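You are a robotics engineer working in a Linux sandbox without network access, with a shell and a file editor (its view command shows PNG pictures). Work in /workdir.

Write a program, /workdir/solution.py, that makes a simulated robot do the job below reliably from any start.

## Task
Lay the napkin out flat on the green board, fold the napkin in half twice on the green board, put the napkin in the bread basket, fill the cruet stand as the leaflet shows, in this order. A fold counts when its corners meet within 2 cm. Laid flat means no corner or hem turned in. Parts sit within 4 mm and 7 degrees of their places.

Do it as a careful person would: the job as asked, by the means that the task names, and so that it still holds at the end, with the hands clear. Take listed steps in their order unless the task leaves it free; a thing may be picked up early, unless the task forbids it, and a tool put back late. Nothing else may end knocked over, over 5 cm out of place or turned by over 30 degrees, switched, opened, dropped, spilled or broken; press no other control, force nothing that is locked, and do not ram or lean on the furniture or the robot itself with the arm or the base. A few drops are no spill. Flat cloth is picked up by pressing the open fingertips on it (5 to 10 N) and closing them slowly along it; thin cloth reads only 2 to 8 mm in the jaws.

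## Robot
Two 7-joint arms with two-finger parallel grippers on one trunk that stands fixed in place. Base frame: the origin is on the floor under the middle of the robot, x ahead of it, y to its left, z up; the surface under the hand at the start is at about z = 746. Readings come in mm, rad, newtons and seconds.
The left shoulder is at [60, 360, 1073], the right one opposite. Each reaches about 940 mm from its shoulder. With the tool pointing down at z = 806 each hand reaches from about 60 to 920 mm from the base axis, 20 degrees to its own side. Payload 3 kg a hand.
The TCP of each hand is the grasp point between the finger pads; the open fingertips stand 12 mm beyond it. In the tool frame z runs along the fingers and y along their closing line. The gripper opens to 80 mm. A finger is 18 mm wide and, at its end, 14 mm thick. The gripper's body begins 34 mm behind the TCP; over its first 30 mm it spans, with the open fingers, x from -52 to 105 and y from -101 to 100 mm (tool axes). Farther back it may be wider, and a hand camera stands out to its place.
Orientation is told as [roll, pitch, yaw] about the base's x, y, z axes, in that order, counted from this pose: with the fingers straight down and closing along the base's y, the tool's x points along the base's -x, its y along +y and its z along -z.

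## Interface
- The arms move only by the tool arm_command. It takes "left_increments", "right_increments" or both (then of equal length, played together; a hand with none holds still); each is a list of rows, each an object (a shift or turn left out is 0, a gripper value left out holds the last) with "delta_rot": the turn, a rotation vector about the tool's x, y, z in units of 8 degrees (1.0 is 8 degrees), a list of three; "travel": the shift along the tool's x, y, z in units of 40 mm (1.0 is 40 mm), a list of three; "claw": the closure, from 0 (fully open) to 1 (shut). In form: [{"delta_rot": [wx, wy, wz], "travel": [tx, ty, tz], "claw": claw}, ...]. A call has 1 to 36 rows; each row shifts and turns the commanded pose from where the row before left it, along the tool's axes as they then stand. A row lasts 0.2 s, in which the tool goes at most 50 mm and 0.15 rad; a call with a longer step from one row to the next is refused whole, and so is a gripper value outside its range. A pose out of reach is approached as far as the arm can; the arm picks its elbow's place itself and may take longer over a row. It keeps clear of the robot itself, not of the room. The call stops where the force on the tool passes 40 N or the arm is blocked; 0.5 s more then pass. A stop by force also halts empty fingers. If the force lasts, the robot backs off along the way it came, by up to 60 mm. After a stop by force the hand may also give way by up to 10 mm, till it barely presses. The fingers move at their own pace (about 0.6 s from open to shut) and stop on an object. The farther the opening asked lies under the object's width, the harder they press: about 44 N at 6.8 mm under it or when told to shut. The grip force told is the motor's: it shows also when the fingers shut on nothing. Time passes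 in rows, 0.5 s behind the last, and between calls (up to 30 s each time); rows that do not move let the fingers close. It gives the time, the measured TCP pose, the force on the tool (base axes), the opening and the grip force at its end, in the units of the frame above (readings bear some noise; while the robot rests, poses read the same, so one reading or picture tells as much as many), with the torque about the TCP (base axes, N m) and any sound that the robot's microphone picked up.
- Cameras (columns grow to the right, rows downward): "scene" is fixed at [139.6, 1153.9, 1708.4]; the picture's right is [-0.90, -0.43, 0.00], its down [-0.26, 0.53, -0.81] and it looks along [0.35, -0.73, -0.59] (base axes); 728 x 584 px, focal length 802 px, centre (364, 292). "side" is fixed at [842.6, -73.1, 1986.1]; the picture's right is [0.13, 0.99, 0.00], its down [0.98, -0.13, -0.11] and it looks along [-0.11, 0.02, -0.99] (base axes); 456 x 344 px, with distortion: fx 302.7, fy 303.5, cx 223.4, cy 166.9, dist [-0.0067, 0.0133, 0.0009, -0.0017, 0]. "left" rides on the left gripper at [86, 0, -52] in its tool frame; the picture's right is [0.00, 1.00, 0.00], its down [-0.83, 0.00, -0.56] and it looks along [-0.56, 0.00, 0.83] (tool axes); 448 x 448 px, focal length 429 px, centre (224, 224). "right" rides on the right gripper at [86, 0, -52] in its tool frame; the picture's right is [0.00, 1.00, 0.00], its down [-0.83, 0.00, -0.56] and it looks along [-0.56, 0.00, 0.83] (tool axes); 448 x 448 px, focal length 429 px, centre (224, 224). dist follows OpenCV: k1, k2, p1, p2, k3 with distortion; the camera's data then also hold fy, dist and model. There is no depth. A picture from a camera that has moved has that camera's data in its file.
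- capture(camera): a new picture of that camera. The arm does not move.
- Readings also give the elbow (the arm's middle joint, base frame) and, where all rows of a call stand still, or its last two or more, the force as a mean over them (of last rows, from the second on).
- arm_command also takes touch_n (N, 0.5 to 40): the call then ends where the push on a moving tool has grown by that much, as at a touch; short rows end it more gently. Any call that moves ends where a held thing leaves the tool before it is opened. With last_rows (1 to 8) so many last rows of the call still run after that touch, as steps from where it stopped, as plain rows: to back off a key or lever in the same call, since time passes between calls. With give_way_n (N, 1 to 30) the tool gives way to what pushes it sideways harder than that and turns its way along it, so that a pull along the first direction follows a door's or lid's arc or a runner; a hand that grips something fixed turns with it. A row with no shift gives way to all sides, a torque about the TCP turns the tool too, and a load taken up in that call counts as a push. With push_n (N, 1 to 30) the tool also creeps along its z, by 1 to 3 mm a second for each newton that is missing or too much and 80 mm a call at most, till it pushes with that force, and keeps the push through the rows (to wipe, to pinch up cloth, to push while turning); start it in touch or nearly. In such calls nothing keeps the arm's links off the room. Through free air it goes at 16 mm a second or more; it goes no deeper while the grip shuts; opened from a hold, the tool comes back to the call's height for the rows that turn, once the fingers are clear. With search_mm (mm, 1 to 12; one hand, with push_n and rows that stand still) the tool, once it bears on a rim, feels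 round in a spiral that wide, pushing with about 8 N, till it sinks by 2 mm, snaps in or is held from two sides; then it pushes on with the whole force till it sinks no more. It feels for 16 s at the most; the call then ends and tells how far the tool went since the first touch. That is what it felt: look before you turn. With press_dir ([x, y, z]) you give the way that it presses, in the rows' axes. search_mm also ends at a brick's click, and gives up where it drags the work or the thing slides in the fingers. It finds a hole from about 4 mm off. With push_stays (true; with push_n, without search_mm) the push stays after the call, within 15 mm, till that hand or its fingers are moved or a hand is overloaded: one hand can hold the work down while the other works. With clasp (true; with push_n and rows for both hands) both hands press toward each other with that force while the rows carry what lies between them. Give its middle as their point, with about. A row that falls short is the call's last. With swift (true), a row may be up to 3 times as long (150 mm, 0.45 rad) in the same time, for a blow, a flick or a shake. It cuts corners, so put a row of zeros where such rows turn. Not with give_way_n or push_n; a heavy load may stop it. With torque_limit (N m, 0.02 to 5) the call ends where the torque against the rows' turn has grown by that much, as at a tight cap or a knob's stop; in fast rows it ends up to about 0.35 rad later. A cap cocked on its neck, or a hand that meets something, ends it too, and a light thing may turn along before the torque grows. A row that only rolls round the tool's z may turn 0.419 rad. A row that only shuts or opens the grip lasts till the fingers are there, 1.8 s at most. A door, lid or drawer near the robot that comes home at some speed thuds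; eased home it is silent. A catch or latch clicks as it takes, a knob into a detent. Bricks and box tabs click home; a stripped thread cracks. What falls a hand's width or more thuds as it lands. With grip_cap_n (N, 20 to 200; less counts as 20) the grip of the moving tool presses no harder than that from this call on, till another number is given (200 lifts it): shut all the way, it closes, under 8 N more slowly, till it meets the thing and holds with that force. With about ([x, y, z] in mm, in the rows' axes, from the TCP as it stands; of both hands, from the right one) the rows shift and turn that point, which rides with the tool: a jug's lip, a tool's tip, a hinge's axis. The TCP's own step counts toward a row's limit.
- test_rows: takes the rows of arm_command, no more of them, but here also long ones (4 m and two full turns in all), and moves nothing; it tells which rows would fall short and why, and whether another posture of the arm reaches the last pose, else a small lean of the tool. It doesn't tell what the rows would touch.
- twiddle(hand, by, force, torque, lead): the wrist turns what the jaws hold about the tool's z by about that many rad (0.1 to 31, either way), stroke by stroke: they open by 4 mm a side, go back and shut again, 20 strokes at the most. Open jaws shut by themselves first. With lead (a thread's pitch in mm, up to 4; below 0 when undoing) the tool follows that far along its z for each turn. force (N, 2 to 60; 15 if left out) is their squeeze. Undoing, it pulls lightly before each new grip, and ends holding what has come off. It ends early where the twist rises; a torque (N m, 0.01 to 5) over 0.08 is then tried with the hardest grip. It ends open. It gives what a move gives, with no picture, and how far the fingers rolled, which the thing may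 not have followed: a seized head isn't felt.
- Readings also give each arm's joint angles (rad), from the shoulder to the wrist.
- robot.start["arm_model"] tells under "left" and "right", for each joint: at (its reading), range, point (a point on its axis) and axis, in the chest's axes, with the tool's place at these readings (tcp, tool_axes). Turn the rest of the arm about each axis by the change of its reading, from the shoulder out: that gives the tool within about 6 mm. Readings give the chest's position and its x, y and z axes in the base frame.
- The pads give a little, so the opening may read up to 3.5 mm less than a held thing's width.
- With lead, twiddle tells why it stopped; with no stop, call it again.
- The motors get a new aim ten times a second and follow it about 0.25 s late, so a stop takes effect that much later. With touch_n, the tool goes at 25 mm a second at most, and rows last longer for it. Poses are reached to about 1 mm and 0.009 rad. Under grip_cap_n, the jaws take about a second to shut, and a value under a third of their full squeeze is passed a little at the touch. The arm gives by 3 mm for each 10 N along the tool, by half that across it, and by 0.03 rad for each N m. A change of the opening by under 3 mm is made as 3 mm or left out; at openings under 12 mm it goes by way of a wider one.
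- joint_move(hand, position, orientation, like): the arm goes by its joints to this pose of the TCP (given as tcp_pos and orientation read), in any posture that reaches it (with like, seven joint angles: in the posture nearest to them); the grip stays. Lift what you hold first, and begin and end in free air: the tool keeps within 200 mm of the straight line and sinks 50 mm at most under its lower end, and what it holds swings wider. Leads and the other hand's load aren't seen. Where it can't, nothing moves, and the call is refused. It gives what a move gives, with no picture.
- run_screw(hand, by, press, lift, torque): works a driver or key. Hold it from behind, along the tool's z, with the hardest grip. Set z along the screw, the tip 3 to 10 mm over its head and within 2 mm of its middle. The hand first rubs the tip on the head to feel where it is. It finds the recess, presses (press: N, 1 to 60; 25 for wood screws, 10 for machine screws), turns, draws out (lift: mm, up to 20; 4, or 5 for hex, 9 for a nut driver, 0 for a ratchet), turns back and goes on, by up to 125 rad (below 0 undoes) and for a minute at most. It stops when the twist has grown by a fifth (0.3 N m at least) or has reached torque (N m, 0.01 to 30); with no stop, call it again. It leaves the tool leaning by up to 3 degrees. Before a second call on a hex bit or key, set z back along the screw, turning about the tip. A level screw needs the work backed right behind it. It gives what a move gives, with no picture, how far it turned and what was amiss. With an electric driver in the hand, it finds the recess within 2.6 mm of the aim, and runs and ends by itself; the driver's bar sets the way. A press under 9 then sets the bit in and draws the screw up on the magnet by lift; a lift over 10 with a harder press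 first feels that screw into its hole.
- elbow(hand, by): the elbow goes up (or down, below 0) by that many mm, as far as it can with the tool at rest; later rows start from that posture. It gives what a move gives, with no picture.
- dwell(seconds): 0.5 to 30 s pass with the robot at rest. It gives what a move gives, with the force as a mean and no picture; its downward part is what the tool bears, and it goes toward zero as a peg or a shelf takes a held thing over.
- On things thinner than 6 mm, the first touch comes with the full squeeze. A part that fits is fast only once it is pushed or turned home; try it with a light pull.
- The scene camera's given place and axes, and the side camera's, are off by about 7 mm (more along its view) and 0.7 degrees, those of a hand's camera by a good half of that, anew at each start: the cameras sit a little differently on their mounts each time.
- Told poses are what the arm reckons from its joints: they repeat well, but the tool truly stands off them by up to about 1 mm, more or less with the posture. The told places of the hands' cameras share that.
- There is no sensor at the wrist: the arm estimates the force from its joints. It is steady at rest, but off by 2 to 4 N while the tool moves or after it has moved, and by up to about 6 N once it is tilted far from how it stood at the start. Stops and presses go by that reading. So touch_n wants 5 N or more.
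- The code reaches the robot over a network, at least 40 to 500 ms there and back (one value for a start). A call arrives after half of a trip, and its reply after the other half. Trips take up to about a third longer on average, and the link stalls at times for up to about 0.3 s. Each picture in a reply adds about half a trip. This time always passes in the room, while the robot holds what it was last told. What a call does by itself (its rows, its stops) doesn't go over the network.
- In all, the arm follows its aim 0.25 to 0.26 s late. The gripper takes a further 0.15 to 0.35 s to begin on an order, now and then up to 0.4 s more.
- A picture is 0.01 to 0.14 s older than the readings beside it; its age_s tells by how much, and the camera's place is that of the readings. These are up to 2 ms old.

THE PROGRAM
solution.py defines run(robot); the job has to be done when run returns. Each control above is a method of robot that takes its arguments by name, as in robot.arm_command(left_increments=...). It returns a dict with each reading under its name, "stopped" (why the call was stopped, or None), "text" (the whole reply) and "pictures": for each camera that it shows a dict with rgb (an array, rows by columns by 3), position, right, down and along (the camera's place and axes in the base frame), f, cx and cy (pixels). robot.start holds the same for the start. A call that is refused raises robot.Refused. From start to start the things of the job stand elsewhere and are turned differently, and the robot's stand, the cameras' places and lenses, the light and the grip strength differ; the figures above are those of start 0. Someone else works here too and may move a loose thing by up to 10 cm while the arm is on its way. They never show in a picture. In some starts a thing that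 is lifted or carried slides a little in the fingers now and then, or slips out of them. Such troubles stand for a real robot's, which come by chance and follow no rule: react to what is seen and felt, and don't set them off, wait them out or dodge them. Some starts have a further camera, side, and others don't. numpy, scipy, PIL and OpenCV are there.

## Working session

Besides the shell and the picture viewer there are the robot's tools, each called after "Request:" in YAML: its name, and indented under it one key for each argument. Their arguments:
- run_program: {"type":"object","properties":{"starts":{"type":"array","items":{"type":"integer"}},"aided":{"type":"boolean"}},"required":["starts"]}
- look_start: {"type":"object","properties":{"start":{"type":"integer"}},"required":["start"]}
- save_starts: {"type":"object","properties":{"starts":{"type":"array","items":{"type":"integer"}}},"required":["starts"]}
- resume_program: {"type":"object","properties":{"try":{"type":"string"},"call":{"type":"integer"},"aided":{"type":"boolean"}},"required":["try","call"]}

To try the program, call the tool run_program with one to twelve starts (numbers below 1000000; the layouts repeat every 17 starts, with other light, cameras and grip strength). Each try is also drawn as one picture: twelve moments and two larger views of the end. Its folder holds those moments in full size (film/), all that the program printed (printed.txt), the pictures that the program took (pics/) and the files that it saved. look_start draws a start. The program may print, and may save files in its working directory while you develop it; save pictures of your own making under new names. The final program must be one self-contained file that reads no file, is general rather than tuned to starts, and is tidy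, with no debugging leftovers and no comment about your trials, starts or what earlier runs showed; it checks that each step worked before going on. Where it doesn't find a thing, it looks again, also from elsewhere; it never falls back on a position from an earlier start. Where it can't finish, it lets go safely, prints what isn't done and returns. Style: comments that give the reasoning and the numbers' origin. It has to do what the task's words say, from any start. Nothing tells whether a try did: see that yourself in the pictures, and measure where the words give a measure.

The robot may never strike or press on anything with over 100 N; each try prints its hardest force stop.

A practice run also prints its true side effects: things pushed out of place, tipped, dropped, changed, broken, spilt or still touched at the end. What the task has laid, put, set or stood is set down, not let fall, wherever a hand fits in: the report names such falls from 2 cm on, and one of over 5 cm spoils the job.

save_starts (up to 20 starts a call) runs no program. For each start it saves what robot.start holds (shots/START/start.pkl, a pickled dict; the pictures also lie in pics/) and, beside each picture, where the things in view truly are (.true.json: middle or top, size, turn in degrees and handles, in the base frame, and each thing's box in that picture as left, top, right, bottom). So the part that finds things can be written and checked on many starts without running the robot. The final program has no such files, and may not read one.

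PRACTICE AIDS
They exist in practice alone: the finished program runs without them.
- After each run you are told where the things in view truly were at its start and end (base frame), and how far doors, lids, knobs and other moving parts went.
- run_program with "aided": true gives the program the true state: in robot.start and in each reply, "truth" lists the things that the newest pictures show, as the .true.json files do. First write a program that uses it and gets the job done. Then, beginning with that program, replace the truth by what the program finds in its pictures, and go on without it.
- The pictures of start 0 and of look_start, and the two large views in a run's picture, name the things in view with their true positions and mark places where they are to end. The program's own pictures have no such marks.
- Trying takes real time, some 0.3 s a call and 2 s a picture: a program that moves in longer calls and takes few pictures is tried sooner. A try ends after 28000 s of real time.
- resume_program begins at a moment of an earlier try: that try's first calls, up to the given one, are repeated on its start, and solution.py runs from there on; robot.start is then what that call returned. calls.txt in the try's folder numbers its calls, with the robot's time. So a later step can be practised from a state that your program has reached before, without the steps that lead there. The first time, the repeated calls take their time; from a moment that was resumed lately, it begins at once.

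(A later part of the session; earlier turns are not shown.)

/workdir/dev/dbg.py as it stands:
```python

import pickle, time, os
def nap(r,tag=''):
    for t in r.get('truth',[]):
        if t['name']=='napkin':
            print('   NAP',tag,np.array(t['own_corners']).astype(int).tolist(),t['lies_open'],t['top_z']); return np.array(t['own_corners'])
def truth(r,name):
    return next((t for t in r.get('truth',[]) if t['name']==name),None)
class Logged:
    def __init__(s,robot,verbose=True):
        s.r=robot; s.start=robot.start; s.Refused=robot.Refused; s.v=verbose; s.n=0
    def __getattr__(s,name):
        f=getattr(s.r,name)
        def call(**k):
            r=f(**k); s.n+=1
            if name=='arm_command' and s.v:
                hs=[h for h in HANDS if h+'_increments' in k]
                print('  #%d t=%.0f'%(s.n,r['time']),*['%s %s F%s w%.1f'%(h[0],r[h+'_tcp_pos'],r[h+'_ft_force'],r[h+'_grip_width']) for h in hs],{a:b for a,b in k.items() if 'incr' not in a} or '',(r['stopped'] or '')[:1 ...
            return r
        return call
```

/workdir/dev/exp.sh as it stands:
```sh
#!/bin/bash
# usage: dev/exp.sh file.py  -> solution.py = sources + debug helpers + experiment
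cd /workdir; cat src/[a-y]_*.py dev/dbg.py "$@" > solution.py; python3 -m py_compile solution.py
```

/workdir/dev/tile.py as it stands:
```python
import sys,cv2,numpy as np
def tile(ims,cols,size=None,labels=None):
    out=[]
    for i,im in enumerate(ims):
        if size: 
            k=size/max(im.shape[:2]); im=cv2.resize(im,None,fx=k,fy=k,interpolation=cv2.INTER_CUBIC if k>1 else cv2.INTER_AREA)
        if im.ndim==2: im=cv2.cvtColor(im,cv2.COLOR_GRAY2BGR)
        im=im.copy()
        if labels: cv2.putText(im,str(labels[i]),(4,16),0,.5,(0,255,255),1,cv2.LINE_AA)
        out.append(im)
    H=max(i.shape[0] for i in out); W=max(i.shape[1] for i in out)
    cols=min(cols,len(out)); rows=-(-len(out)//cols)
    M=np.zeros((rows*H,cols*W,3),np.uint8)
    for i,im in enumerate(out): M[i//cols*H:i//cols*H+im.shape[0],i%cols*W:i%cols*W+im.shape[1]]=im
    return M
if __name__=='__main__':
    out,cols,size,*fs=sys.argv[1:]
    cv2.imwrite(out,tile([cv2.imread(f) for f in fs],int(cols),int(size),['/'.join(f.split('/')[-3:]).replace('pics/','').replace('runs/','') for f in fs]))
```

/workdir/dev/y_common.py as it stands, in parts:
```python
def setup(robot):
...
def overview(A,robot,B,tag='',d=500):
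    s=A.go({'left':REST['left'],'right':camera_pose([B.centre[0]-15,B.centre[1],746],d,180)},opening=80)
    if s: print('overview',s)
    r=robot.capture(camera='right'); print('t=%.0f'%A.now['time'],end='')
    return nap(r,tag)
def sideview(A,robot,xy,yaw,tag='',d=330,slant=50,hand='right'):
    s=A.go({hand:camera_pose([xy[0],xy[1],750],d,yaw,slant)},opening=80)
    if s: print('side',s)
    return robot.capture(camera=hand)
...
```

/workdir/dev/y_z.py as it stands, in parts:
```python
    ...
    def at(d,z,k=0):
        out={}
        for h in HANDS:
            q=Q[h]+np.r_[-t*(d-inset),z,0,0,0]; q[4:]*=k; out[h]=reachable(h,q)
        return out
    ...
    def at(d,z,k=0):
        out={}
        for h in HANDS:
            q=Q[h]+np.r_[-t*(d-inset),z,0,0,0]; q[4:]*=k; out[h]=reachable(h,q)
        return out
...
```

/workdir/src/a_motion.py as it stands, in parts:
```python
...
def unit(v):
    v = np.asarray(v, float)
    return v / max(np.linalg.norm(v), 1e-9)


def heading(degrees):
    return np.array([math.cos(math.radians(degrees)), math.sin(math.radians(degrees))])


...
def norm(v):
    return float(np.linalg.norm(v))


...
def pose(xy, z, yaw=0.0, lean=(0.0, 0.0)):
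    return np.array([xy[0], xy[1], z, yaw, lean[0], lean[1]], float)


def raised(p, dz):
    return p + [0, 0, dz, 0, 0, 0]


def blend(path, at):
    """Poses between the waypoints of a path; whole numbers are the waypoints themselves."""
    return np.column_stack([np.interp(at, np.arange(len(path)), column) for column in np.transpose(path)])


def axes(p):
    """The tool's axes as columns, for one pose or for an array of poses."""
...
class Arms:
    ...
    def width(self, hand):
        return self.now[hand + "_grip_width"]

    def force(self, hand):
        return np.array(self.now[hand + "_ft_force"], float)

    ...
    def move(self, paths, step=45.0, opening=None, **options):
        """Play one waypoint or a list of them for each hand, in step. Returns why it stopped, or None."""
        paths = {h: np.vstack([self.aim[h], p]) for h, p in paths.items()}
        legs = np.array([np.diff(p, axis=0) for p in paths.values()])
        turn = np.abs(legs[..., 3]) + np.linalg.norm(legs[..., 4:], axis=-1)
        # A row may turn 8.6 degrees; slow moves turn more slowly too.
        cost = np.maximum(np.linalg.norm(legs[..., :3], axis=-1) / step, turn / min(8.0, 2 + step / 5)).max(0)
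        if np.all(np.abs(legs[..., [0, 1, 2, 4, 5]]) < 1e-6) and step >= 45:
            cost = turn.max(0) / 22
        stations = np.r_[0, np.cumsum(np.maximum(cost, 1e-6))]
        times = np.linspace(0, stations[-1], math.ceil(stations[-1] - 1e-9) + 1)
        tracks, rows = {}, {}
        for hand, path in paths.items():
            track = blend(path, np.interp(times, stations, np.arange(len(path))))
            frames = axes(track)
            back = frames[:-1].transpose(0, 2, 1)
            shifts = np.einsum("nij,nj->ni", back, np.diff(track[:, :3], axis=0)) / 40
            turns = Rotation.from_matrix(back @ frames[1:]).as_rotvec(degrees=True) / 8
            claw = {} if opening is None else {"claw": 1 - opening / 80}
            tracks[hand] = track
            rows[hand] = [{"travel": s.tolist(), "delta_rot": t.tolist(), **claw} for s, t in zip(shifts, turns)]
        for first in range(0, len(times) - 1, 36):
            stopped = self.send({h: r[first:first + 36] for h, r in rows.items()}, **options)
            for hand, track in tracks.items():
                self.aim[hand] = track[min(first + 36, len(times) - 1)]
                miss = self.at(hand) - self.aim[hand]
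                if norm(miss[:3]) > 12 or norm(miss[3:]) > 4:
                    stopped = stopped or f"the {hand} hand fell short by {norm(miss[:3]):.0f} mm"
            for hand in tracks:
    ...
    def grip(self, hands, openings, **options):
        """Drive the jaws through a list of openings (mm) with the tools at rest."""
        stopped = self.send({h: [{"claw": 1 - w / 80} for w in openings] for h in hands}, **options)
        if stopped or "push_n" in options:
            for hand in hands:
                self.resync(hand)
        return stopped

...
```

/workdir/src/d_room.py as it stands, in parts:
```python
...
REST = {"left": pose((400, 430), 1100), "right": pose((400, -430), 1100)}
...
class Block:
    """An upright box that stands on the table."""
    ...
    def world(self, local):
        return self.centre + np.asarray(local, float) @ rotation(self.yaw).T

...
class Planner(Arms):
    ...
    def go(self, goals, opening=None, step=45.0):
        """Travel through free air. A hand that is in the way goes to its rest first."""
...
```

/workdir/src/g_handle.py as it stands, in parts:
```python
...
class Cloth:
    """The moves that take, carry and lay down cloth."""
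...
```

View /workdir/view/a.png

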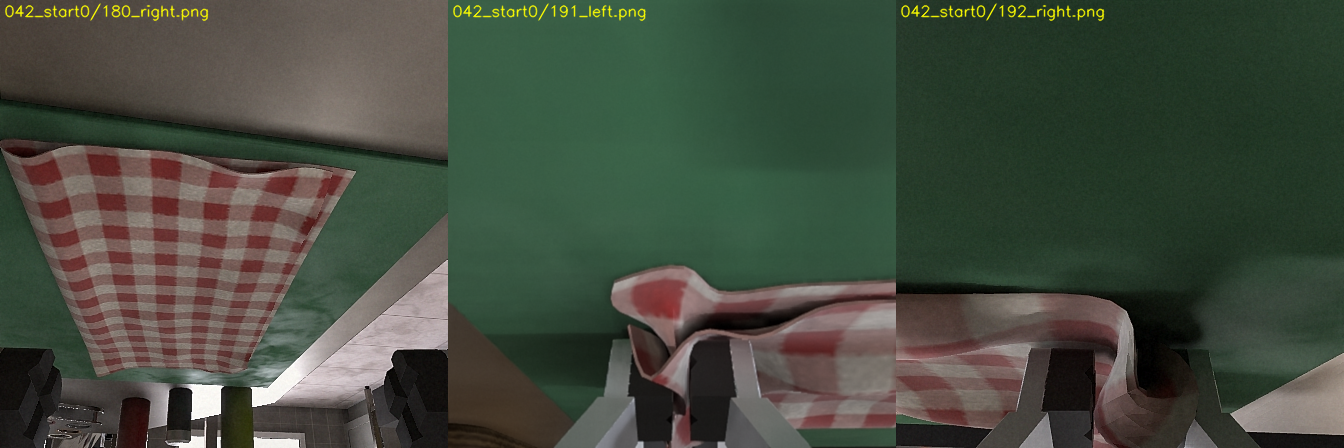

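```bash
cd /workdir && cat > dev/y18.py <<'EOF'
def by_tip(xy,z,yaw,n,tilt,op):
    """pose with the outer fingertip's inner edge at xy,z; tilt>0: fingers point inward"""
    p=pose((0,0),0,yaw,n*tilt); R=axes(p); y=R[:,1]*np.sign(R[:2,1]@n)
    p[:3]=np.r_[xy,z]+y*op/2-R[:,2]*12
    return p
def run(robot):
    robot=Logged(robot,0); A,B=setup(robot); C=Cloth(A,B)
    S=lambda tag:nap(robot.capture(camera='scene'),tag)
    A.obstacles=A.obstacles[1:]+[Block(B.world((0,628)),0,(600,400),885)]
    K=S('start')[:,:2]; A.go({'right':REST['right']})
    for h,e,n,yaw,tilt in (('left',K[3]+(14,0),heading(-88),0,3),('right',K[2]+(0,14),heading(0),-90,3)):
        op=70; f=lambda d,z:by_tip(e+n*d,746+z,yaw,n,tilt,op)
        A.go({h:f(-8,40)},op); A.move({h:f(-8,3)},step=20); A.grip([h],[op]*5,push_n=5,grip_cap_n=20)
        z0=A.at(h)[2]-f(0,0)[2]; print('z0',z0,A.force(h))
        A.move({h:[f(-6,z0),f(5,z0)]},step=3); S('pushed'); robot.capture(camera=h)
        A.move({h:[f(11,z0+3),f(20,z0+12)]},step=2); S('lift'); robot.capture(camera=h)
        A.move({h:[f(32,z0+20),f(45,z0+22)]},step=4); S('more'); robot.capture(camera=h)
        A.move({h:[f(60,z0+10)]},step=4); S('under'); robot.capture(camera=h)
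        A.move({h:[f(50,z0+70)]},step=20); A.go({h:REST[h]})
EOF
dev/exp.sh dev/y_common.py dev/y_pair.py dev/y_z.py dev/y18.py
```

```text
(no output)
```

Request:
resume_program:
  try: "037_start0"
  call: 137
  aided: true

```text
start 0: the program ran to its end; ended at 302 s after 37 calls; force stops 0; side effects: none; picture: runs/043_start0/film.png
truly, at the start (base frame, mm): napkin middle [586.0, -309.0, 758.0], its own corners [[638.0, -295.0, 740.0], [674.0, -344.0, 762.0], [602.0, -392.0, 778.0], [512.0, -215.0, 741.0]], 29% lying open; green board top [645.0, 40.0, 746.0], turned 90.0 degrees; bread basket top [860.0, -352.0, 745.0], turned -89.0 degrees; cruet stand middle [739.0, 482.0, 796.0], turned -112.0 degrees; oil cruet middle [476.0, 279.0, 810.0], turned -132.0 degrees; chilli oil bottle middle [731.0, 284.0, 789.0], turned -150.0 degrees; vinegar cruet middle [606.0, 373.0, 810.0], turned -104.0 degrees; salt shaker middle [603.0, 552.0, 773.0], turned 129.0 degrees; toothpick holder middle [612.0, 479.0, 771.0], turned -154.0 degrees; pepper shaker middle [548.0, 302.0, 773.0], turned 99.0 degrees; cruet stand leaflet middle [965.0, 375.0, 873.0], turned -84.0 degrees
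truly, at the end (base frame, mm): napkin middle [580.0, 10.0, 747.0], its own corners [[486.0, 162.0, 760.0], [536.0, -157.0, 748.0], [513.0, -161.0, 747.0], [488.0, 172.0, 747.0]], 51% lying open; green board top [645.0, 40.0, 746.0], turned 90.0 degrees; bread basket top [860.0, -352.0, 745.0], turned -89.0 degrees; cruet stand middle [739.0, 482.0, 796.0], turned -112.0 degrees; oil cruet middle [476.0, 279.0, 810.0], turned -132.0 degrees; chilli oil bottle middle [731.0, 284.0, 789.0], turned -150.0 degrees; vinegar cruet middle [606.0, 373.0, 810.0], turned -104.0 degrees; salt shaker middle [603.0, 552.0, 773.0], turned 129.0 degrees; toothpick holder middle [612.0, 479.0, 771.0], turned -154.0 degrees; pepper shaker middle [548.0, 302.0, 773.0], turned 99.0 degrees
   NAP start [[487, 164, 747], [519, -159, 748], [507, -160, 747], [491, 177, 747]] 0.51 759.0
z0 0.985802972208603 [-1.   1.   5.1]
   NAP pushed [[487, 162, 753], [519, -159, 748], [507, -160, 747], [491, 171, 747]] 0.51 760.0
   NAP lift [[488, 157, 768], [519, -159, 748], [507, -160, 747], [492, 171, 747]] 0.51 774.0
   NAP more [[502, 125, 786], [519, -159, 748], [507, -160, 747], [492, 171, 747]] 0.51 786.0
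   NAP under [[509, 99, 762], [519, -159, 748], [507, -160, 747], [492, 171, 747]] 0.51 771.0
z0 1.0846871144420902 [0.  1.3 4.3]
   NAP pushed [[486, 162, 760], [522, -159, 748], [513, -160, 747], [488, 172, 747]] 0.51 760.0
   NAP lift [[486, 162, 760], [530, -157, 750], [513, -161, 747], [488, 172, 747]] 0.51 764.0
   NAP more [[486, 162, 760], [553, -152, 767], [513, -161, 747], [488, 172, 747]] 0.51 774.0
   NAP under [[486, 162, 760], [572, -141, 755], [513, -161, 747], [488, 172, 747]] 0.51 765.0
```

```bash
cd /workdir && python3 dev/tile.py view/a.png 4 360 $(ls runs/043*/pics/*.png | grep -v scene | tail -8)
```

```text
(no output)
```

View /workdir/view/a.png

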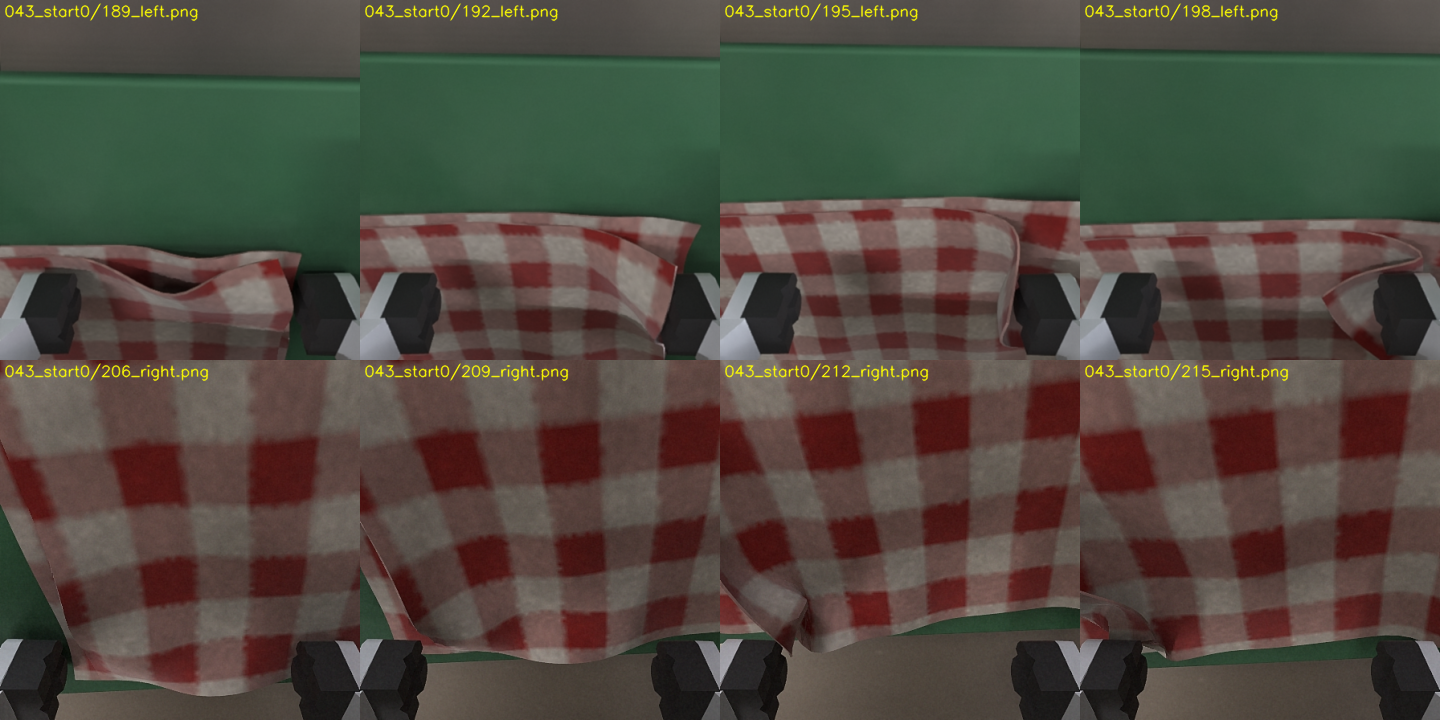

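```bash
cd /workdir && cat > dev/y19.py <<'EOF'
def by_tip(xy,z,yaw,n,tilt,op):
    """pose with the outer fingertip's inner edge at xy,z; tilt>0: fingers point inward"""
    p=pose((0,0),0,yaw,n*tilt); R=axes(p); y=R[:,1]*np.sign(R[:2,1]@n)
    p[:3]=np.r_[xy,z]+y*op/2-R[:,2]*12
    return p
def drag(A,h,xy,yaw,shift,op=70):
    p=pose(xy,746+15,yaw); A.go({h:raised(p,40)},op); A.move({h:raised(p,3)},step=20); A.grip([h],[op]*5,push_n=8,grip_cap_n=20)
    A.move({h:A.aim[h]+np.r_[shift,0,0,0,0]},step=8,push_n=8); A.move({h:raised(A.aim[h],40)},step=20)
def run(robot):
    robot=Logged(robot,0); A,B=setup(robot); C=Cloth(A,B)
    S=lambda tag:nap(robot.capture(camera='scene'),tag)
    A.obstacles=A.obstacles[1:]+[Block(B.world((0,628)),0,(600,400),885)]
    K=S('start')[:,:2]; A.go({'right':REST['right']}); h='right'
    drag(A,h,(580,-110),90,(0,-30)); K=S('dragged')[:,:2]
    e=np.array([570,K[2][1]+2]); n=heading(90); over=-170-e[1]; print('over',over)
    op=60; f=lambda d,z,op=op,tilt=8:by_tip(e+n*d,746+z,0,n,tilt,op)
    A.go({h:f(-10,40)},op); A.move({h:f(-10,-2)},step=20); A.grip([h],[op]*5,push_n=5,grip_cap_n=20)
    z0=A.at(h)[2]-f(0,-6)[2]; print('z0',z0,A.force(h))
    A.move({h:[f(-6,z0-5.5),f(over-9,z0-5.5)]},step=3); S('pushed'); robot.capture(camera=h)
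    A.move({h:[f(over-1,z0+1.5),f(over+8,z0+10)]},step=2); S('lift'); robot.capture(camera=h)
    A.move({h:[f(over+20,z0+17),f(over+32,z0+18)]},step=4); S('more'); robot.capture(camera=h)
    d=over+32
    for w in (40,20,0): A.move({h:f(d,z0+18,w)},step=4,opening=w)
    A.grip([h],[0]*4); print(A.width(h)); S('closed'); robot.capture(camera=h)
    far=(K[0][1]+K[3][1])/2-e[1]; print('far',far)
    g=lambda d,z,t=0:f(far-d,z,0,t)
    A.move({h:[g(265,70),g(235,115),g(200,138)]},step=20); S('top'); robot.capture(camera=h)
    A.move({h:[g(165,130),g(120,112),g(86,80,8),g(56,42,15)]},step=20); S('near'); robot.capture(camera=h)
    A.move({h:[g(32,16,15),g(24,8,15)]},step=10); S('down'); robot.capture(camera=h)
    A.move({h:f(far-24,8,24,10)},step=4,opening=24); A.grip([h],[24]*3); S('open'); robot.capture(camera=h)
    A.move({h:f(far+5,7,24,10)},step=5); S('stroked'); robot.capture(camera=h)
    A.move({h:raised(A.aim[h],50)},step=20)
    overview(A,robot,B); sideview(A,robot,K[3]+(60,-50),-90,d=240,slant=55,hand='left') if 0 else sideview(A,robot,K[3]+(40,-60),0,d=240,slant=55)
EOF
dev/exp.sh dev/y_common.py dev/y_pair.py dev/y_z.py dev/y19.py
```

```text
(no output)
```

Request:
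resume_program:
  try: "037_start0"
  call: 137
  aided: true

```text
start 0: the program ran to its end; ended at 319 s after 48 calls; force stops 0; side effects: none; picture: runs/044_start0/film.png
truly, at the start (base frame, mm): napkin middle [586.0, -309.0, 758.0], its own corners [[638.0, -295.0, 740.0], [674.0, -344.0, 762.0], [602.0, -392.0, 778.0], [512.0, -215.0, 741.0]], 29% lying open; green board top [645.0, 40.0, 746.0], turned 90.0 degrees; bread basket top [860.0, -352.0, 745.0], turned -89.0 degrees; cruet stand middle [739.0, 482.0, 796.0], turned -112.0 degrees; oil cruet middle [476.0, 279.0, 810.0], turned -132.0 degrees; chilli oil bottle middle [731.0, 284.0, 789.0], turned -150.0 degrees; vinegar cruet middle [606.0, 373.0, 810.0], turned -104.0 degrees; salt shaker middle [603.0, 552.0, 773.0], turned 129.0 degrees; toothpick holder middle [612.0, 479.0, 771.0], turned -154.0 degrees; pepper shaker middle [548.0, 302.0, 773.0], turned 99.0 degrees; cruet stand leaflet middle [965.0, 375.0, 873.0], turned -84.0 degrees
truly, at the end (base frame, mm): napkin middle [582.0, 82.0, 750.0], its own corners [[485.0, 137.0, 747.0], [522.0, 172.0, 762.0], [514.0, 163.0, 757.0], [487.0, 147.0, 748.0]], 28% lying open; green board top [645.0, 40.0, 746.0], turned 90.0 degrees; bread basket top [860.0, -352.0, 745.0], turned -89.0 degrees; cruet stand middle [739.0, 482.0, 796.0], turned -112.0 degrees; oil cruet middle [476.0, 279.0, 810.0], turned -132.0 degrees; chilli oil bottle middle [731.0, 284.0, 789.0], turned -150.0 degrees; vinegar cruet middle [606.0, 373.0, 810.0], turned -104.0 degrees; salt shaker middle [603.0, 552.0, 773.0], turned 129.0 degrees; toothpick holder middle [612.0, 479.0, 771.0], turned -154.0 degrees; pepper shaker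 middle [548.0, 302.0, 773.0], turned 99.0 degrees
   NAP start [[487, 164, 747], [519, -159, 748], [507, -160, 747], [491, 177, 747]] 0.51 759.0
   NAP dragged [[486, 136, 747], [519, -187, 744], [507, -186, 741], [489, 149, 747]] 0.51 759.0
over 14.0
z0 1.9415901462992906 [-2.3 -4.2  4.4]
   NAP pushed [[486, 136, 747], [519, -182, 746], [506, -182, 744], [489, 149, 747]] 0.51 758.0
   NAP lift [[486, 136, 747], [529, -175, 761], [518, -180, 752], [489, 149, 747]] 0.49 778.0
   NAP more [[486, 136, 747], [527, -160, 787], [524, -163, 784], [489, 149, 747]] 0.47 791.0
2.6
   NAP closed [[486, 136, 747], [528, -161, 779], [525, -165, 765], [489, 149, 747]] 0.47 793.0
far 326.5
   NAP top [[487, 133, 747], [523, -74, 900], [517, -76, 889], [490, 145, 747]] 0.35 911.0
   NAP near [[487, 133, 747], [527, 61, 799], [526, 59, 785], [490, 145, 747]] 0.26 815.0
   NAP down [[484, 136, 748], [527, 95, 764], [520, 97, 752], [487, 147, 747]] 0.25 782.0
   NAP open [[484, 133, 748], [515, 138, 777], [514, 136, 773], [486, 144, 748]] 0.25 785.0
   NAP stroked [[485, 137, 747], [522, 173, 761], [514, 163, 757], [487, 147, 748]] 0.28 767.0
t=312   NAP  [[485, 137, 747], [522, 172, 762], [514, 163, 757], [487, 147, 748]] 0.28 767.0
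```

```bash
cd /workdir && python3 dev/tile.py view/a.png 4 360 $(ls runs/044*/pics/*.png | grep -v scene | tail -11)
```

```text
(no output)
```

View /workdir/view/a.png

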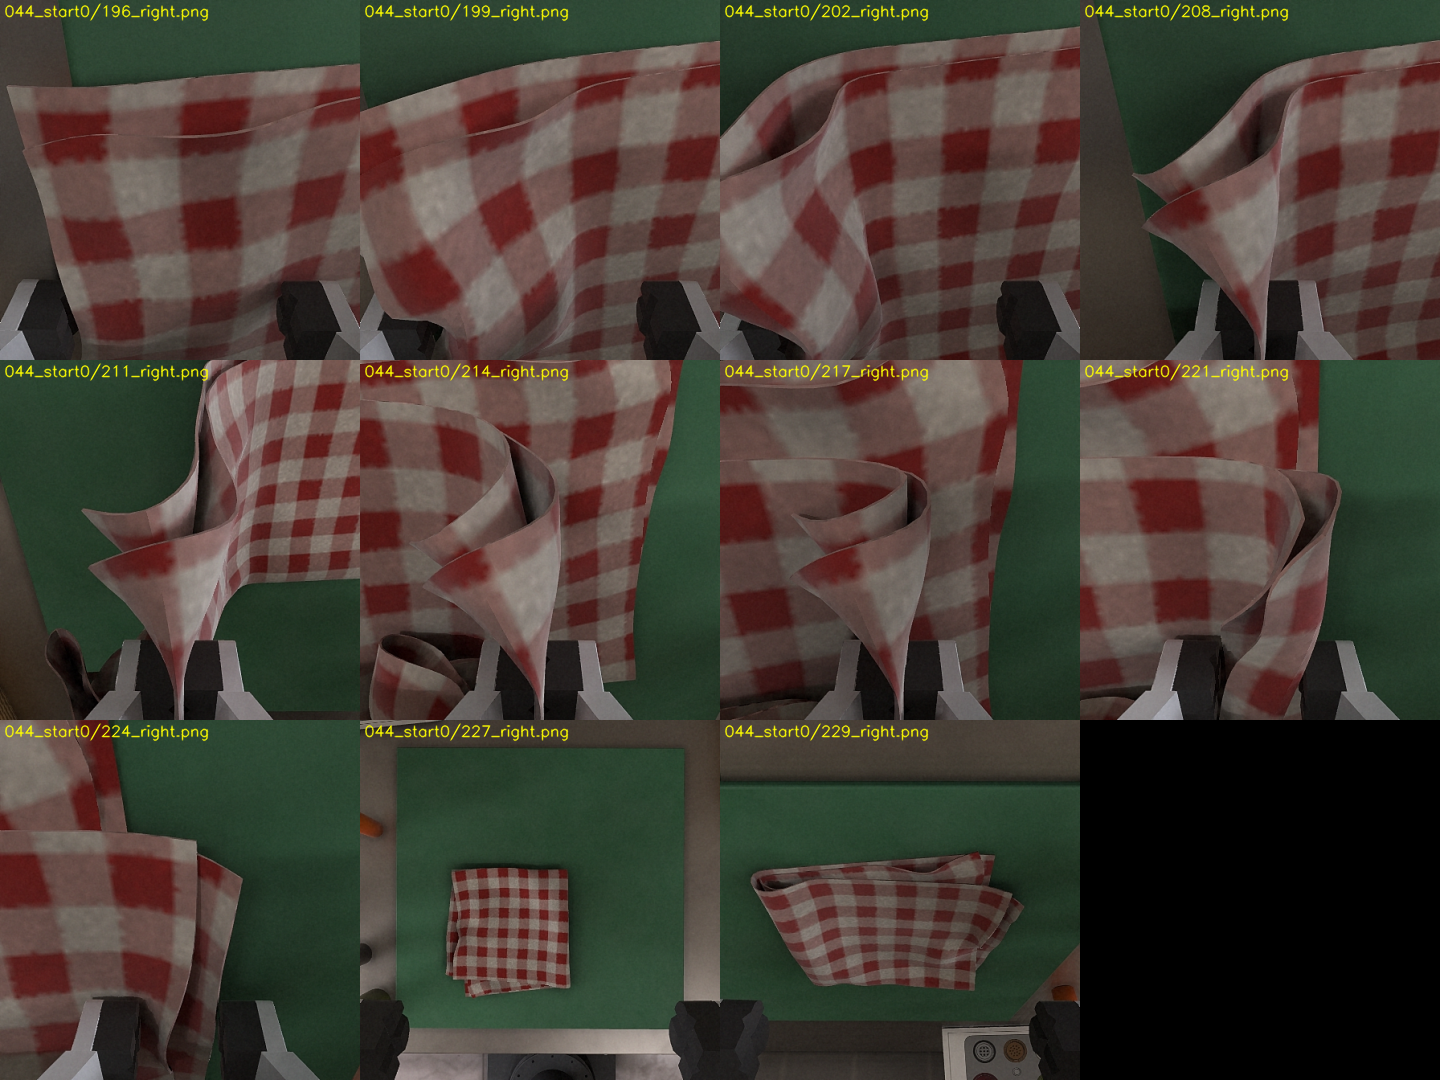

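```bash
cd /workdir && python3 - <<'EOF'
s=open('src/a_motion.py').read()
s=s.replace('''        """Play one waypoint or a list of them for each hand, in step. Returns why it stopped, or None."""
''','''        """Play one waypoint or a list of them for each hand, in step. Returns why it stopped, or None.

        The opening is one value, or a list with one for the start and one for each waypoint."""
''')
s=s.replace('''        tracks, rows = {}, {}
        for hand, path in paths.items():
            track = blend(path, np.interp(times, stations, np.arange(len(path))))
''','''        claws = [{}] * len(times) if opening is None else [
            {"claw": 1 - w / 80} for w in np.interp(times, stations, np.broadcast_to(opening, len(stations)))]
        tracks, rows = {}, {}
        for hand, path in paths.items():
            track = blend(path, np.interp(times, stations, np.arange(len(path))))
''')
s=s.replace('''            claw = {} if opening is None else {"claw": 1 - opening / 80}
''','')
s=s.replace('''**claw} for s, t in zip(shifts, turns)]''','''**c} for s, t, c in zip(shifts, turns, claws[1:])]''')
open('src/a_motion.py','w').write(s)
EOF
cat > dev/y_s.py <<'EOF'
def by_tip(xy,z,yaw,n,tilt,op,side=0):
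    p=pose((0,0),0,yaw,n*tilt+heading(yaw)*side); R=axes(p); y=R[:,1]*np.sign(R[:2,1]@n)
    p[:3]=np.r_[xy,z]+y*op/2-R[:,2]*12
    return p
def drag(A,W,op=60,z=15):
    """W: hand->(xy,yaw,shift,turn)"""
    P={h:pose(w[0],746+z,w[1]) for h,w in W.items()}
    print(A.go({h:raised(p,40) for h,p in P.items()},op) or '',end=''); A.move({h:raised(p,3) for h,p in P.items()},step=20); A.grip(list(W),[op]*6,push_n=8,give_way_n=1,grip_cap_n=20)
    print('drag z',[A.at(h)[2] for h in W])
    A.move({h:A.aim[h]+np.r_[w[2],0,w[3],0,0] for h,w in W.items()},step=8,push_n=8); A.move({h:raised(A.aim[h],40) for h in W},step=20)
def sfold(A,robot,S,E,T,yaws,over,tail=32,op=44,zs=10,pics=True):
    """E: hand->point on the hem, T: hand->where that point is to lie; over: hand->overhang"""
    H=list(E); n={h:unit(T[h]-E[h]) for h in H}; far={h:norm(T[h]-E[h]) for h in H}; z0={h:0 for h in H}
    def look(tag):
        S(tag)
        if pics: [robot.capture(camera=h) for h in H]
    f=lambda h,d,z,op=op,tilt=10:by_tip(E[h]+n[h]*d,746+z+z0[h],yaws[h],n[h],tilt,op)
    print(A.go({h:f(h,-8,40) for h in H},op) or '',end=''); A.move({h:f(h,-8,-1) for h in H},step=20); A.grip(H,[op]*5,push_n=5,grip_cap_n=20)
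    z0={h:A.at(h)[2]-f(h,0,-6)[2] for h in H}; print('z0',z0)
    A.move({h:[f(h,-5,-5.5),f(h,4,-5.5),f(h,min(over[h],12),3),f(h,20,zs+2)] for h in H},step=2.5); look('lift')
    A.move({h:[f(h,30,zs+2),f(h,tail+4,zs,0,5)] for h in H},step=3,opening=[op,op,0]); A.grip(H,[0]*4); print('w',[A.width(h) for h in H]); look('closed')
    def g(h,a,r,t=0):
        R=far[h]/2-tail-6
        return f(h,far[h]/2+6-math.cos(math.radians(a))*R*r,10+math.sin(math.radians(a))*R*r,0,t)
    A.move({h:[g(h,25,.96),g(h,55,.95),g(h,85,.93),g(h,110,.88),g(h,135,.86),g(h,155,.9,5)] for h in H},step=18); look('near')
    A.move({h:[f(h,far[h]-tail-3,16,0,5),f(h,far[h]-tail,6,0,5)] for h in H},step=8); look('down')
    A.move({h:f(h,far[h]-tail,6,40,8) for h in H},step=5,opening=[0,40]); A.grip(H,[40]*2); look('open')
    A.move({h:f(h,far[h]-6,4.5,40,8) for h in H},step=5); look('stroked')
    A.move({h:raised(A.aim[h],50) for h in H},step=20)
EOF
cat > dev/y20.py <<'EOF'
def run(robot):
    robot=Logged(robot,0); A,B=setup(robot); C=Cloth(A,B)
    S=lambda tag:nap(robot.capture(camera='scene'),tag)
    A.obstacles=A.obstacles[1:]+[Block(B.world((0,628)),0,(600,400),885)]
    K=S('start')[:,:2]; yaws={'left':-90,'right':90}; W={}
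    for h,k in (('left',.15),('right',.85)):
        e=K[0]+(K[1]-K[0])*k; W[h]=(e+(60,0),yaws[h],np.array([440-18-e[0],0]),-3)
    drag(A,W); K=S('dragged')[:,:2]; overview(A,robot,B)
    E={h:K[0]+(K[1]-K[0])*k for h,k in (('left',.15),('right',.85))}; T={h:K[3]+(K[2]-K[3])*k for h,k in (('left',.15),('right',.85))}
    sfold(A,robot,S,E,T,yaws,{h:440-E[h][0] for h in E})
    overview(A,robot,B)
EOF
dev/exp.sh dev/y_common.py dev/y_s.py dev/y20.py
```

```text
(no output)
```

Request:
resume_program:
  try: "034_start0"
  call: 108
  aided: true

```text
start 0: the program ran to its end; ended at 258 s after 42 calls; force stops 0; side effects: none; picture: runs/045_start0/film.png
truly, at the start (base frame, mm): napkin middle [586.0, -309.0, 758.0], its own corners [[638.0, -295.0, 740.0], [674.0, -344.0, 762.0], [602.0, -392.0, 778.0], [512.0, -215.0, 741.0]], 29% lying open; green board top [645.0, 40.0, 746.0], turned 90.0 degrees; bread basket top [860.0, -352.0, 745.0], turned -89.0 degrees; cruet stand middle [739.0, 482.0, 796.0], turned -112.0 degrees; oil cruet middle [476.0, 279.0, 810.0], turned -132.0 degrees; chilli oil bottle middle [731.0, 284.0, 789.0], turned -150.0 degrees; vinegar cruet middle [606.0, 373.0, 810.0], turned -104.0 degrees; salt shaker middle [603.0, 552.0, 773.0], turned 129.0 degrees; toothpick holder middle [612.0, 479.0, 771.0], turned -154.0 degrees; pepper shaker middle [548.0, 302.0, 773.0], turned 99.0 degrees; cruet stand leaflet middle [965.0, 375.0, 873.0], turned -84.0 degrees
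truly, at the end (base frame, mm): napkin middle [690.0, 22.0, 748.0], its own corners [[713.0, 182.0, 749.0], [730.0, -129.0, 749.0], [776.0, -139.0, 747.0], [746.0, 193.0, 748.0]], 46% lying open; green board top [645.0, 40.0, 746.0], turned 90.0 degrees; bread basket top [860.0, -352.0, 745.0], turned -89.0 degrees; cruet stand middle [739.0, 482.0, 796.0], turned -112.0 degrees; oil cruet middle [476.0, 279.0, 810.0], turned -132.0 degrees; chilli oil bottle middle [731.0, 284.0, 789.0], turned -150.0 degrees; vinegar cruet middle [606.0, 373.0, 810.0], turned -104.0 degrees; salt shaker middle [603.0, 552.0, 773.0], turned 129.0 degrees; toothpick holder middle [612.0, 479.0, 771.0], turned -154.0 degrees; pepper shaker middle [548.0, 302.0, 773.0], turned 99.0 degrees
   NAP start [[469, 190, 747], [451, -131, 749], [782, -152, 747], [791, 183, 755]] 0.98 758.0
drag z [np.float64(759.5), np.float64(759.5)]
   NAP dragged [[427, 192, 750], [420, -133, 743], [752, -145, 747], [749, 190, 755]] 0.99 755.0
t=217   NAP  [[427, 192, 750], [420, -133, 743], [752, -145, 747], [749, 190, 755]] 0.99 755.0
z0 {'left': np.float64(2.5622706245541167), 'right': np.float64(2.563973559451142)}
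   NAP lift [[429, 181, 746], [438, -129, 750], [752, -145, 747], [749, 190, 755]] 0.94 765.0
w [2.2, 1.8]
   NAP closed [[432, 170, 752], [450, -113, 749], [748, -143, 747], [740, 192, 755]] 0.91 767.0
   NAP near [[664, 169, 801], [683, -118, 801], [748, -143, 747], [740, 192, 755]] 0.47 817.0
   NAP down [[701, 184, 755], [708, -120, 748], [746, -142, 747], [743, 192, 747]] 0.46 764.0
   NAP open [[709, 181, 753], [706, -119, 765], [748, -144, 747], [745, 192, 749]] 0.47 767.0
   NAP stroked [[747, 170, 777], [733, -119, 763], [776, -139, 747], [746, 193, 748]] 0.46 777.0
t=257   NAP  [[713, 182, 749], [730, -129, 749], [776, -139, 747], [746, 193, 748]] 0.46 763.0
```

```bash
cd /workdir && python3 dev/tile.py view/a.png 5 300 $(ls runs/045*/pics/*.png | grep -v scene | tail -14)
```

```text
(no output)
```

View /workdir/view/a.png

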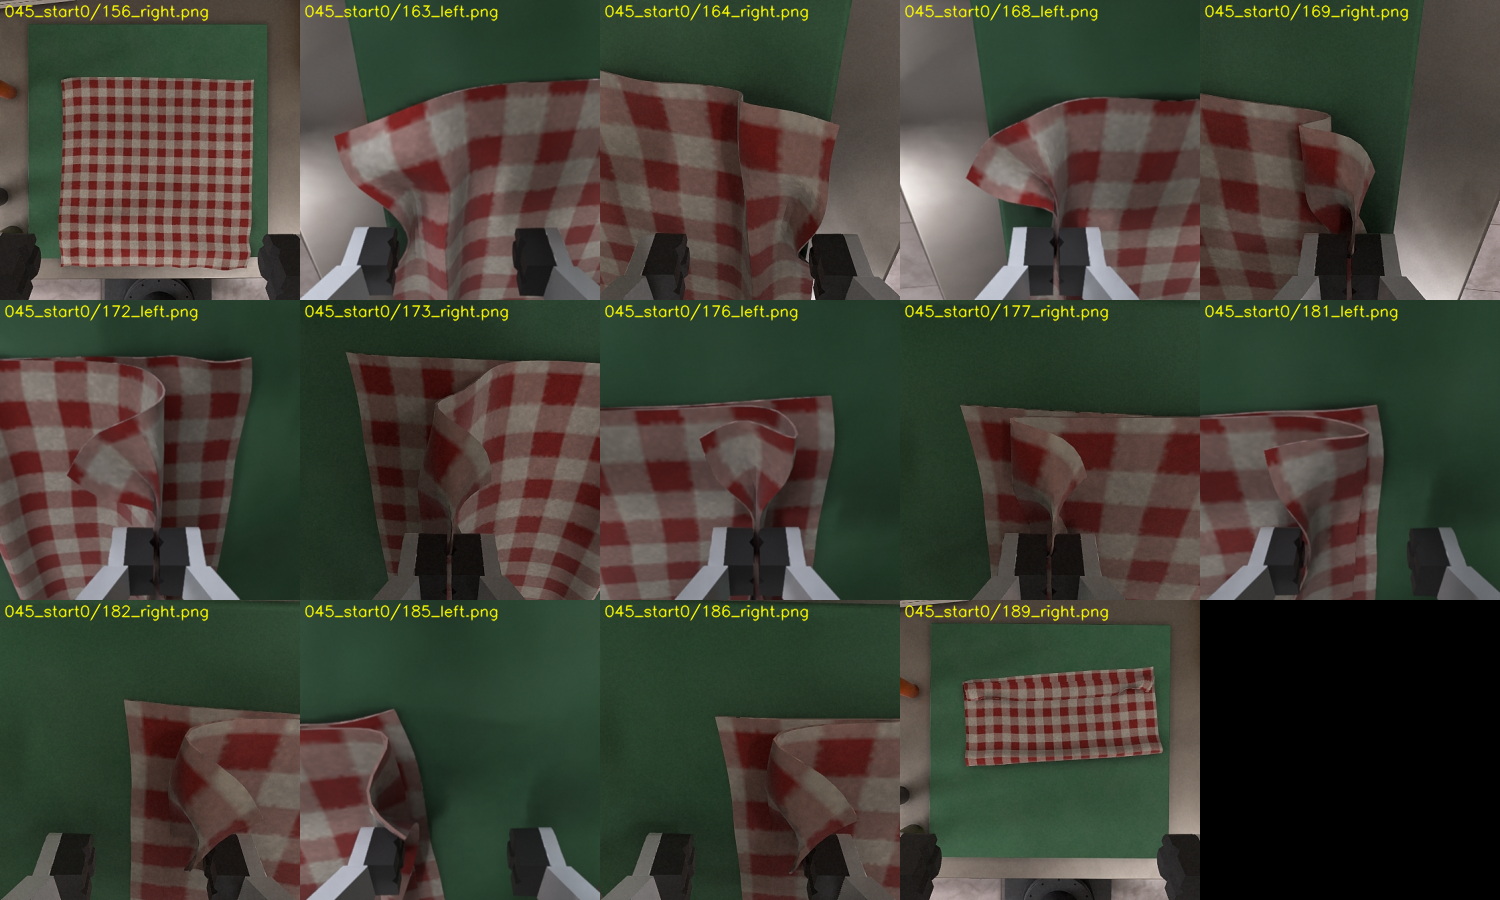

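```bash
cd /workdir && grep -n capture runs/045_start0/calls.txt | sed -n '20,40p' | tr '\n' ';'; cat > dev/y21.py <<'EOF'
def trial(A,robot,h,e,n,yaw,tilt,path,op=60):
    z0=0; f=lambda d,z,op=op:by_tip(e+n*d,746+z+z0,yaw,n,tilt,op)
    A.go({h:f(-8,30)},op); A.move({h:f(-8,-2)},step=20); A.grip([h],[op]*5,push_n=5,grip_cap_n=20)
    z0=A.at(h)[2]-f(0,-6)[2]
    for part in path:
        A.move({h:[f(*p) for p in part]},step=3); robot.capture(camera=h)
    A.move({h:[f(-10,35)]},step=10)
def run(robot):
    robot=Logged(robot,0); A,B=setup(robot); C=Cloth(A,B)
    S=lambda tag:nap(robot.capture(camera='scene'),tag)
    A.obstacles=A.obstacles[1:]+[Block(B.world((0,628)),0,(600,400),885)]
    K=S('start')[:,:2]; A.go({'right':REST['right']}); n=heading(0)
    at=lambda k:K[0]+(K[1]-K[0])*k
    V1=[[(-4,-5.5),(2,-5.5),(3,6)],[(6,16),(12,26)],[(22,31),(36,31)]]
    V2=[[(-4,-5.5),(5,-5.5),(6,8)],[(9,20),(15,30)],[(26,36),(40,34)]]
    V3=[[(-4,-5.5),(4,-5.5),(10,6)],[(16,16),(24,24)],[(34,28),(46,26)]]
    trial(A,robot,'left',at(.38),n,-90,3,V1); trial(A,robot,'left',at(.15),n,-90,3,V2); A.go({'left':REST['left']}); S('')
    trial(A,robot,'right',at(.62),n,90,3,V3); trial(A,robot,'right',at(.85),n,90,3,V1); S('')
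EOF
dev/exp.sh dev/y_common.py dev/y_s.py dev/y21.py; sed -n '108,122p' runs/045_start0/calls.txt
```

```text
49:49 82.6 s capture;56:56 104.0 s capture;58:58 108.5 s capture;59:59 108.8 s capture;60:60 109.2 s capture;64:64 117.6 s capture;66:66 122.8 s capture;67:67 123.1 s capture;68:68 123.5 s capture;70:70 128.0 s capture;74:74 138.3 s capture;76:76 139.8 s capture;78:78 143.6 s capture;82:82 151.9 s capture;84:84 153.5 s capture;88:88 162.6 s capture;90:90 164.1 s capture;92:92 169.8 s capture;93:93 170.2 s capture;94:94 170.6 s capture;98:98 182.9 s capture;108 201.0 s capture
109 201.4 s capture
110 201.9 s capture
111 205.6 s arm_command
112 206.7 s arm_command
113 209.2 s arm_command
114 211.2 s arm_command
115 212.3 s arm_command
116 212.6 s capture
117 217.1 s arm_command
118 217.3 s capture
119 221.5 s arm_command
120 222.9 s arm_command
121 224.7 s arm_command
122 228.4 s arm_command
```

Request:
resume_program:
  try: "045_start0"
  call: 116
  aided: true

```text
start 0: the program ran to its end; ended at 281 s after 46 calls; force stops 0; side effects: none; picture: runs/046_start0/film.png
truly, at the start (base frame, mm): napkin middle [586.0, -309.0, 758.0], its own corners [[638.0, -295.0, 740.0], [674.0, -344.0, 762.0], [602.0, -392.0, 778.0], [512.0, -215.0, 741.0]], 29% lying open; green board top [645.0, 40.0, 746.0], turned 90.0 degrees; bread basket top [860.0, -352.0, 745.0], turned -89.0 degrees; cruet stand middle [739.0, 482.0, 796.0], turned -112.0 degrees; oil cruet middle [476.0, 279.0, 810.0], turned -132.0 degrees; chilli oil bottle middle [731.0, 284.0, 789.0], turned -150.0 degrees; vinegar cruet middle [606.0, 373.0, 810.0], turned -104.0 degrees; salt shaker middle [603.0, 552.0, 773.0], turned 129.0 degrees; toothpick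 holder middle [612.0, 479.0, 771.0], turned -154.0 degrees; pepper shaker middle [548.0, 302.0, 773.0], turned 99.0 degrees; cruet stand leaflet middle [965.0, 375.0, 873.0], turned -84.0 degrees
truly, at the end (base frame, mm): napkin middle [589.0, 26.0, 747.0], its own corners [[430.0, 192.0, 752.0], [424.0, -132.0, 743.0], [752.0, -145.0, 747.0], [750.0, 190.0, 755.0]], 98% lying open; green board top [645.0, 40.0, 746.0], turned 90.0 degrees; bread basket top [860.0, -352.0, 745.0], turned -89.0 degrees; cruet stand middle [739.0, 482.0, 796.0], turned -112.0 degrees; oil cruet middle [476.0, 279.0, 810.0], turned -132.0 degrees; chilli oil bottle middle [731.0, 284.0, 789.0], turned -150.0 degrees; vinegar cruet middle [606.0, 373.0, 810.0], turned -104.0 degrees; salt shaker middle [603.0, 552.0, 773.0], turned 129.0 degrees; toothpick holder middle [612.0, 479.0, 771.0], turned -154.0 degrees; pepper shaker middle [548.0, 302.0, 773.0], turned 99.0 degrees
   NAP start [[427, 192, 750], [420, -133, 743], [752, -145, 747], [749, 190, 755]] 0.99 755.0
   NAP  [[431, 194, 752], [420, -131, 743], [752, -145, 747], [749, 190, 755]] 0.98 755.0
   NAP  [[430, 192, 752], [424, -132, 743], [752, -145, 747], [750, 190, 755]] 0.98 755.0
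```

```bash
cd /workdir && cat > dev/crop.py <<'EOF'
import sys,cv2,numpy as np
sys.path.insert(0,'/workdir/dev'); from tile import tile
cols=int(sys.argv[1]); fs=sys.argv[2:]
ims=[cv2.imread(f)[190:448] for f in fs]
cv2.imwrite('/workdir/view/a.png',np.vstack([np.hstack((ims[i:i+cols]+[ims[0]*0]*cols)[:cols]) for i in range(0,len(ims),cols)]))
EOF
python3 dev/crop.py 3 $(ls runs/046*/pics/*.png | grep -v scene | tail -12)
```

```text
(no output)
```

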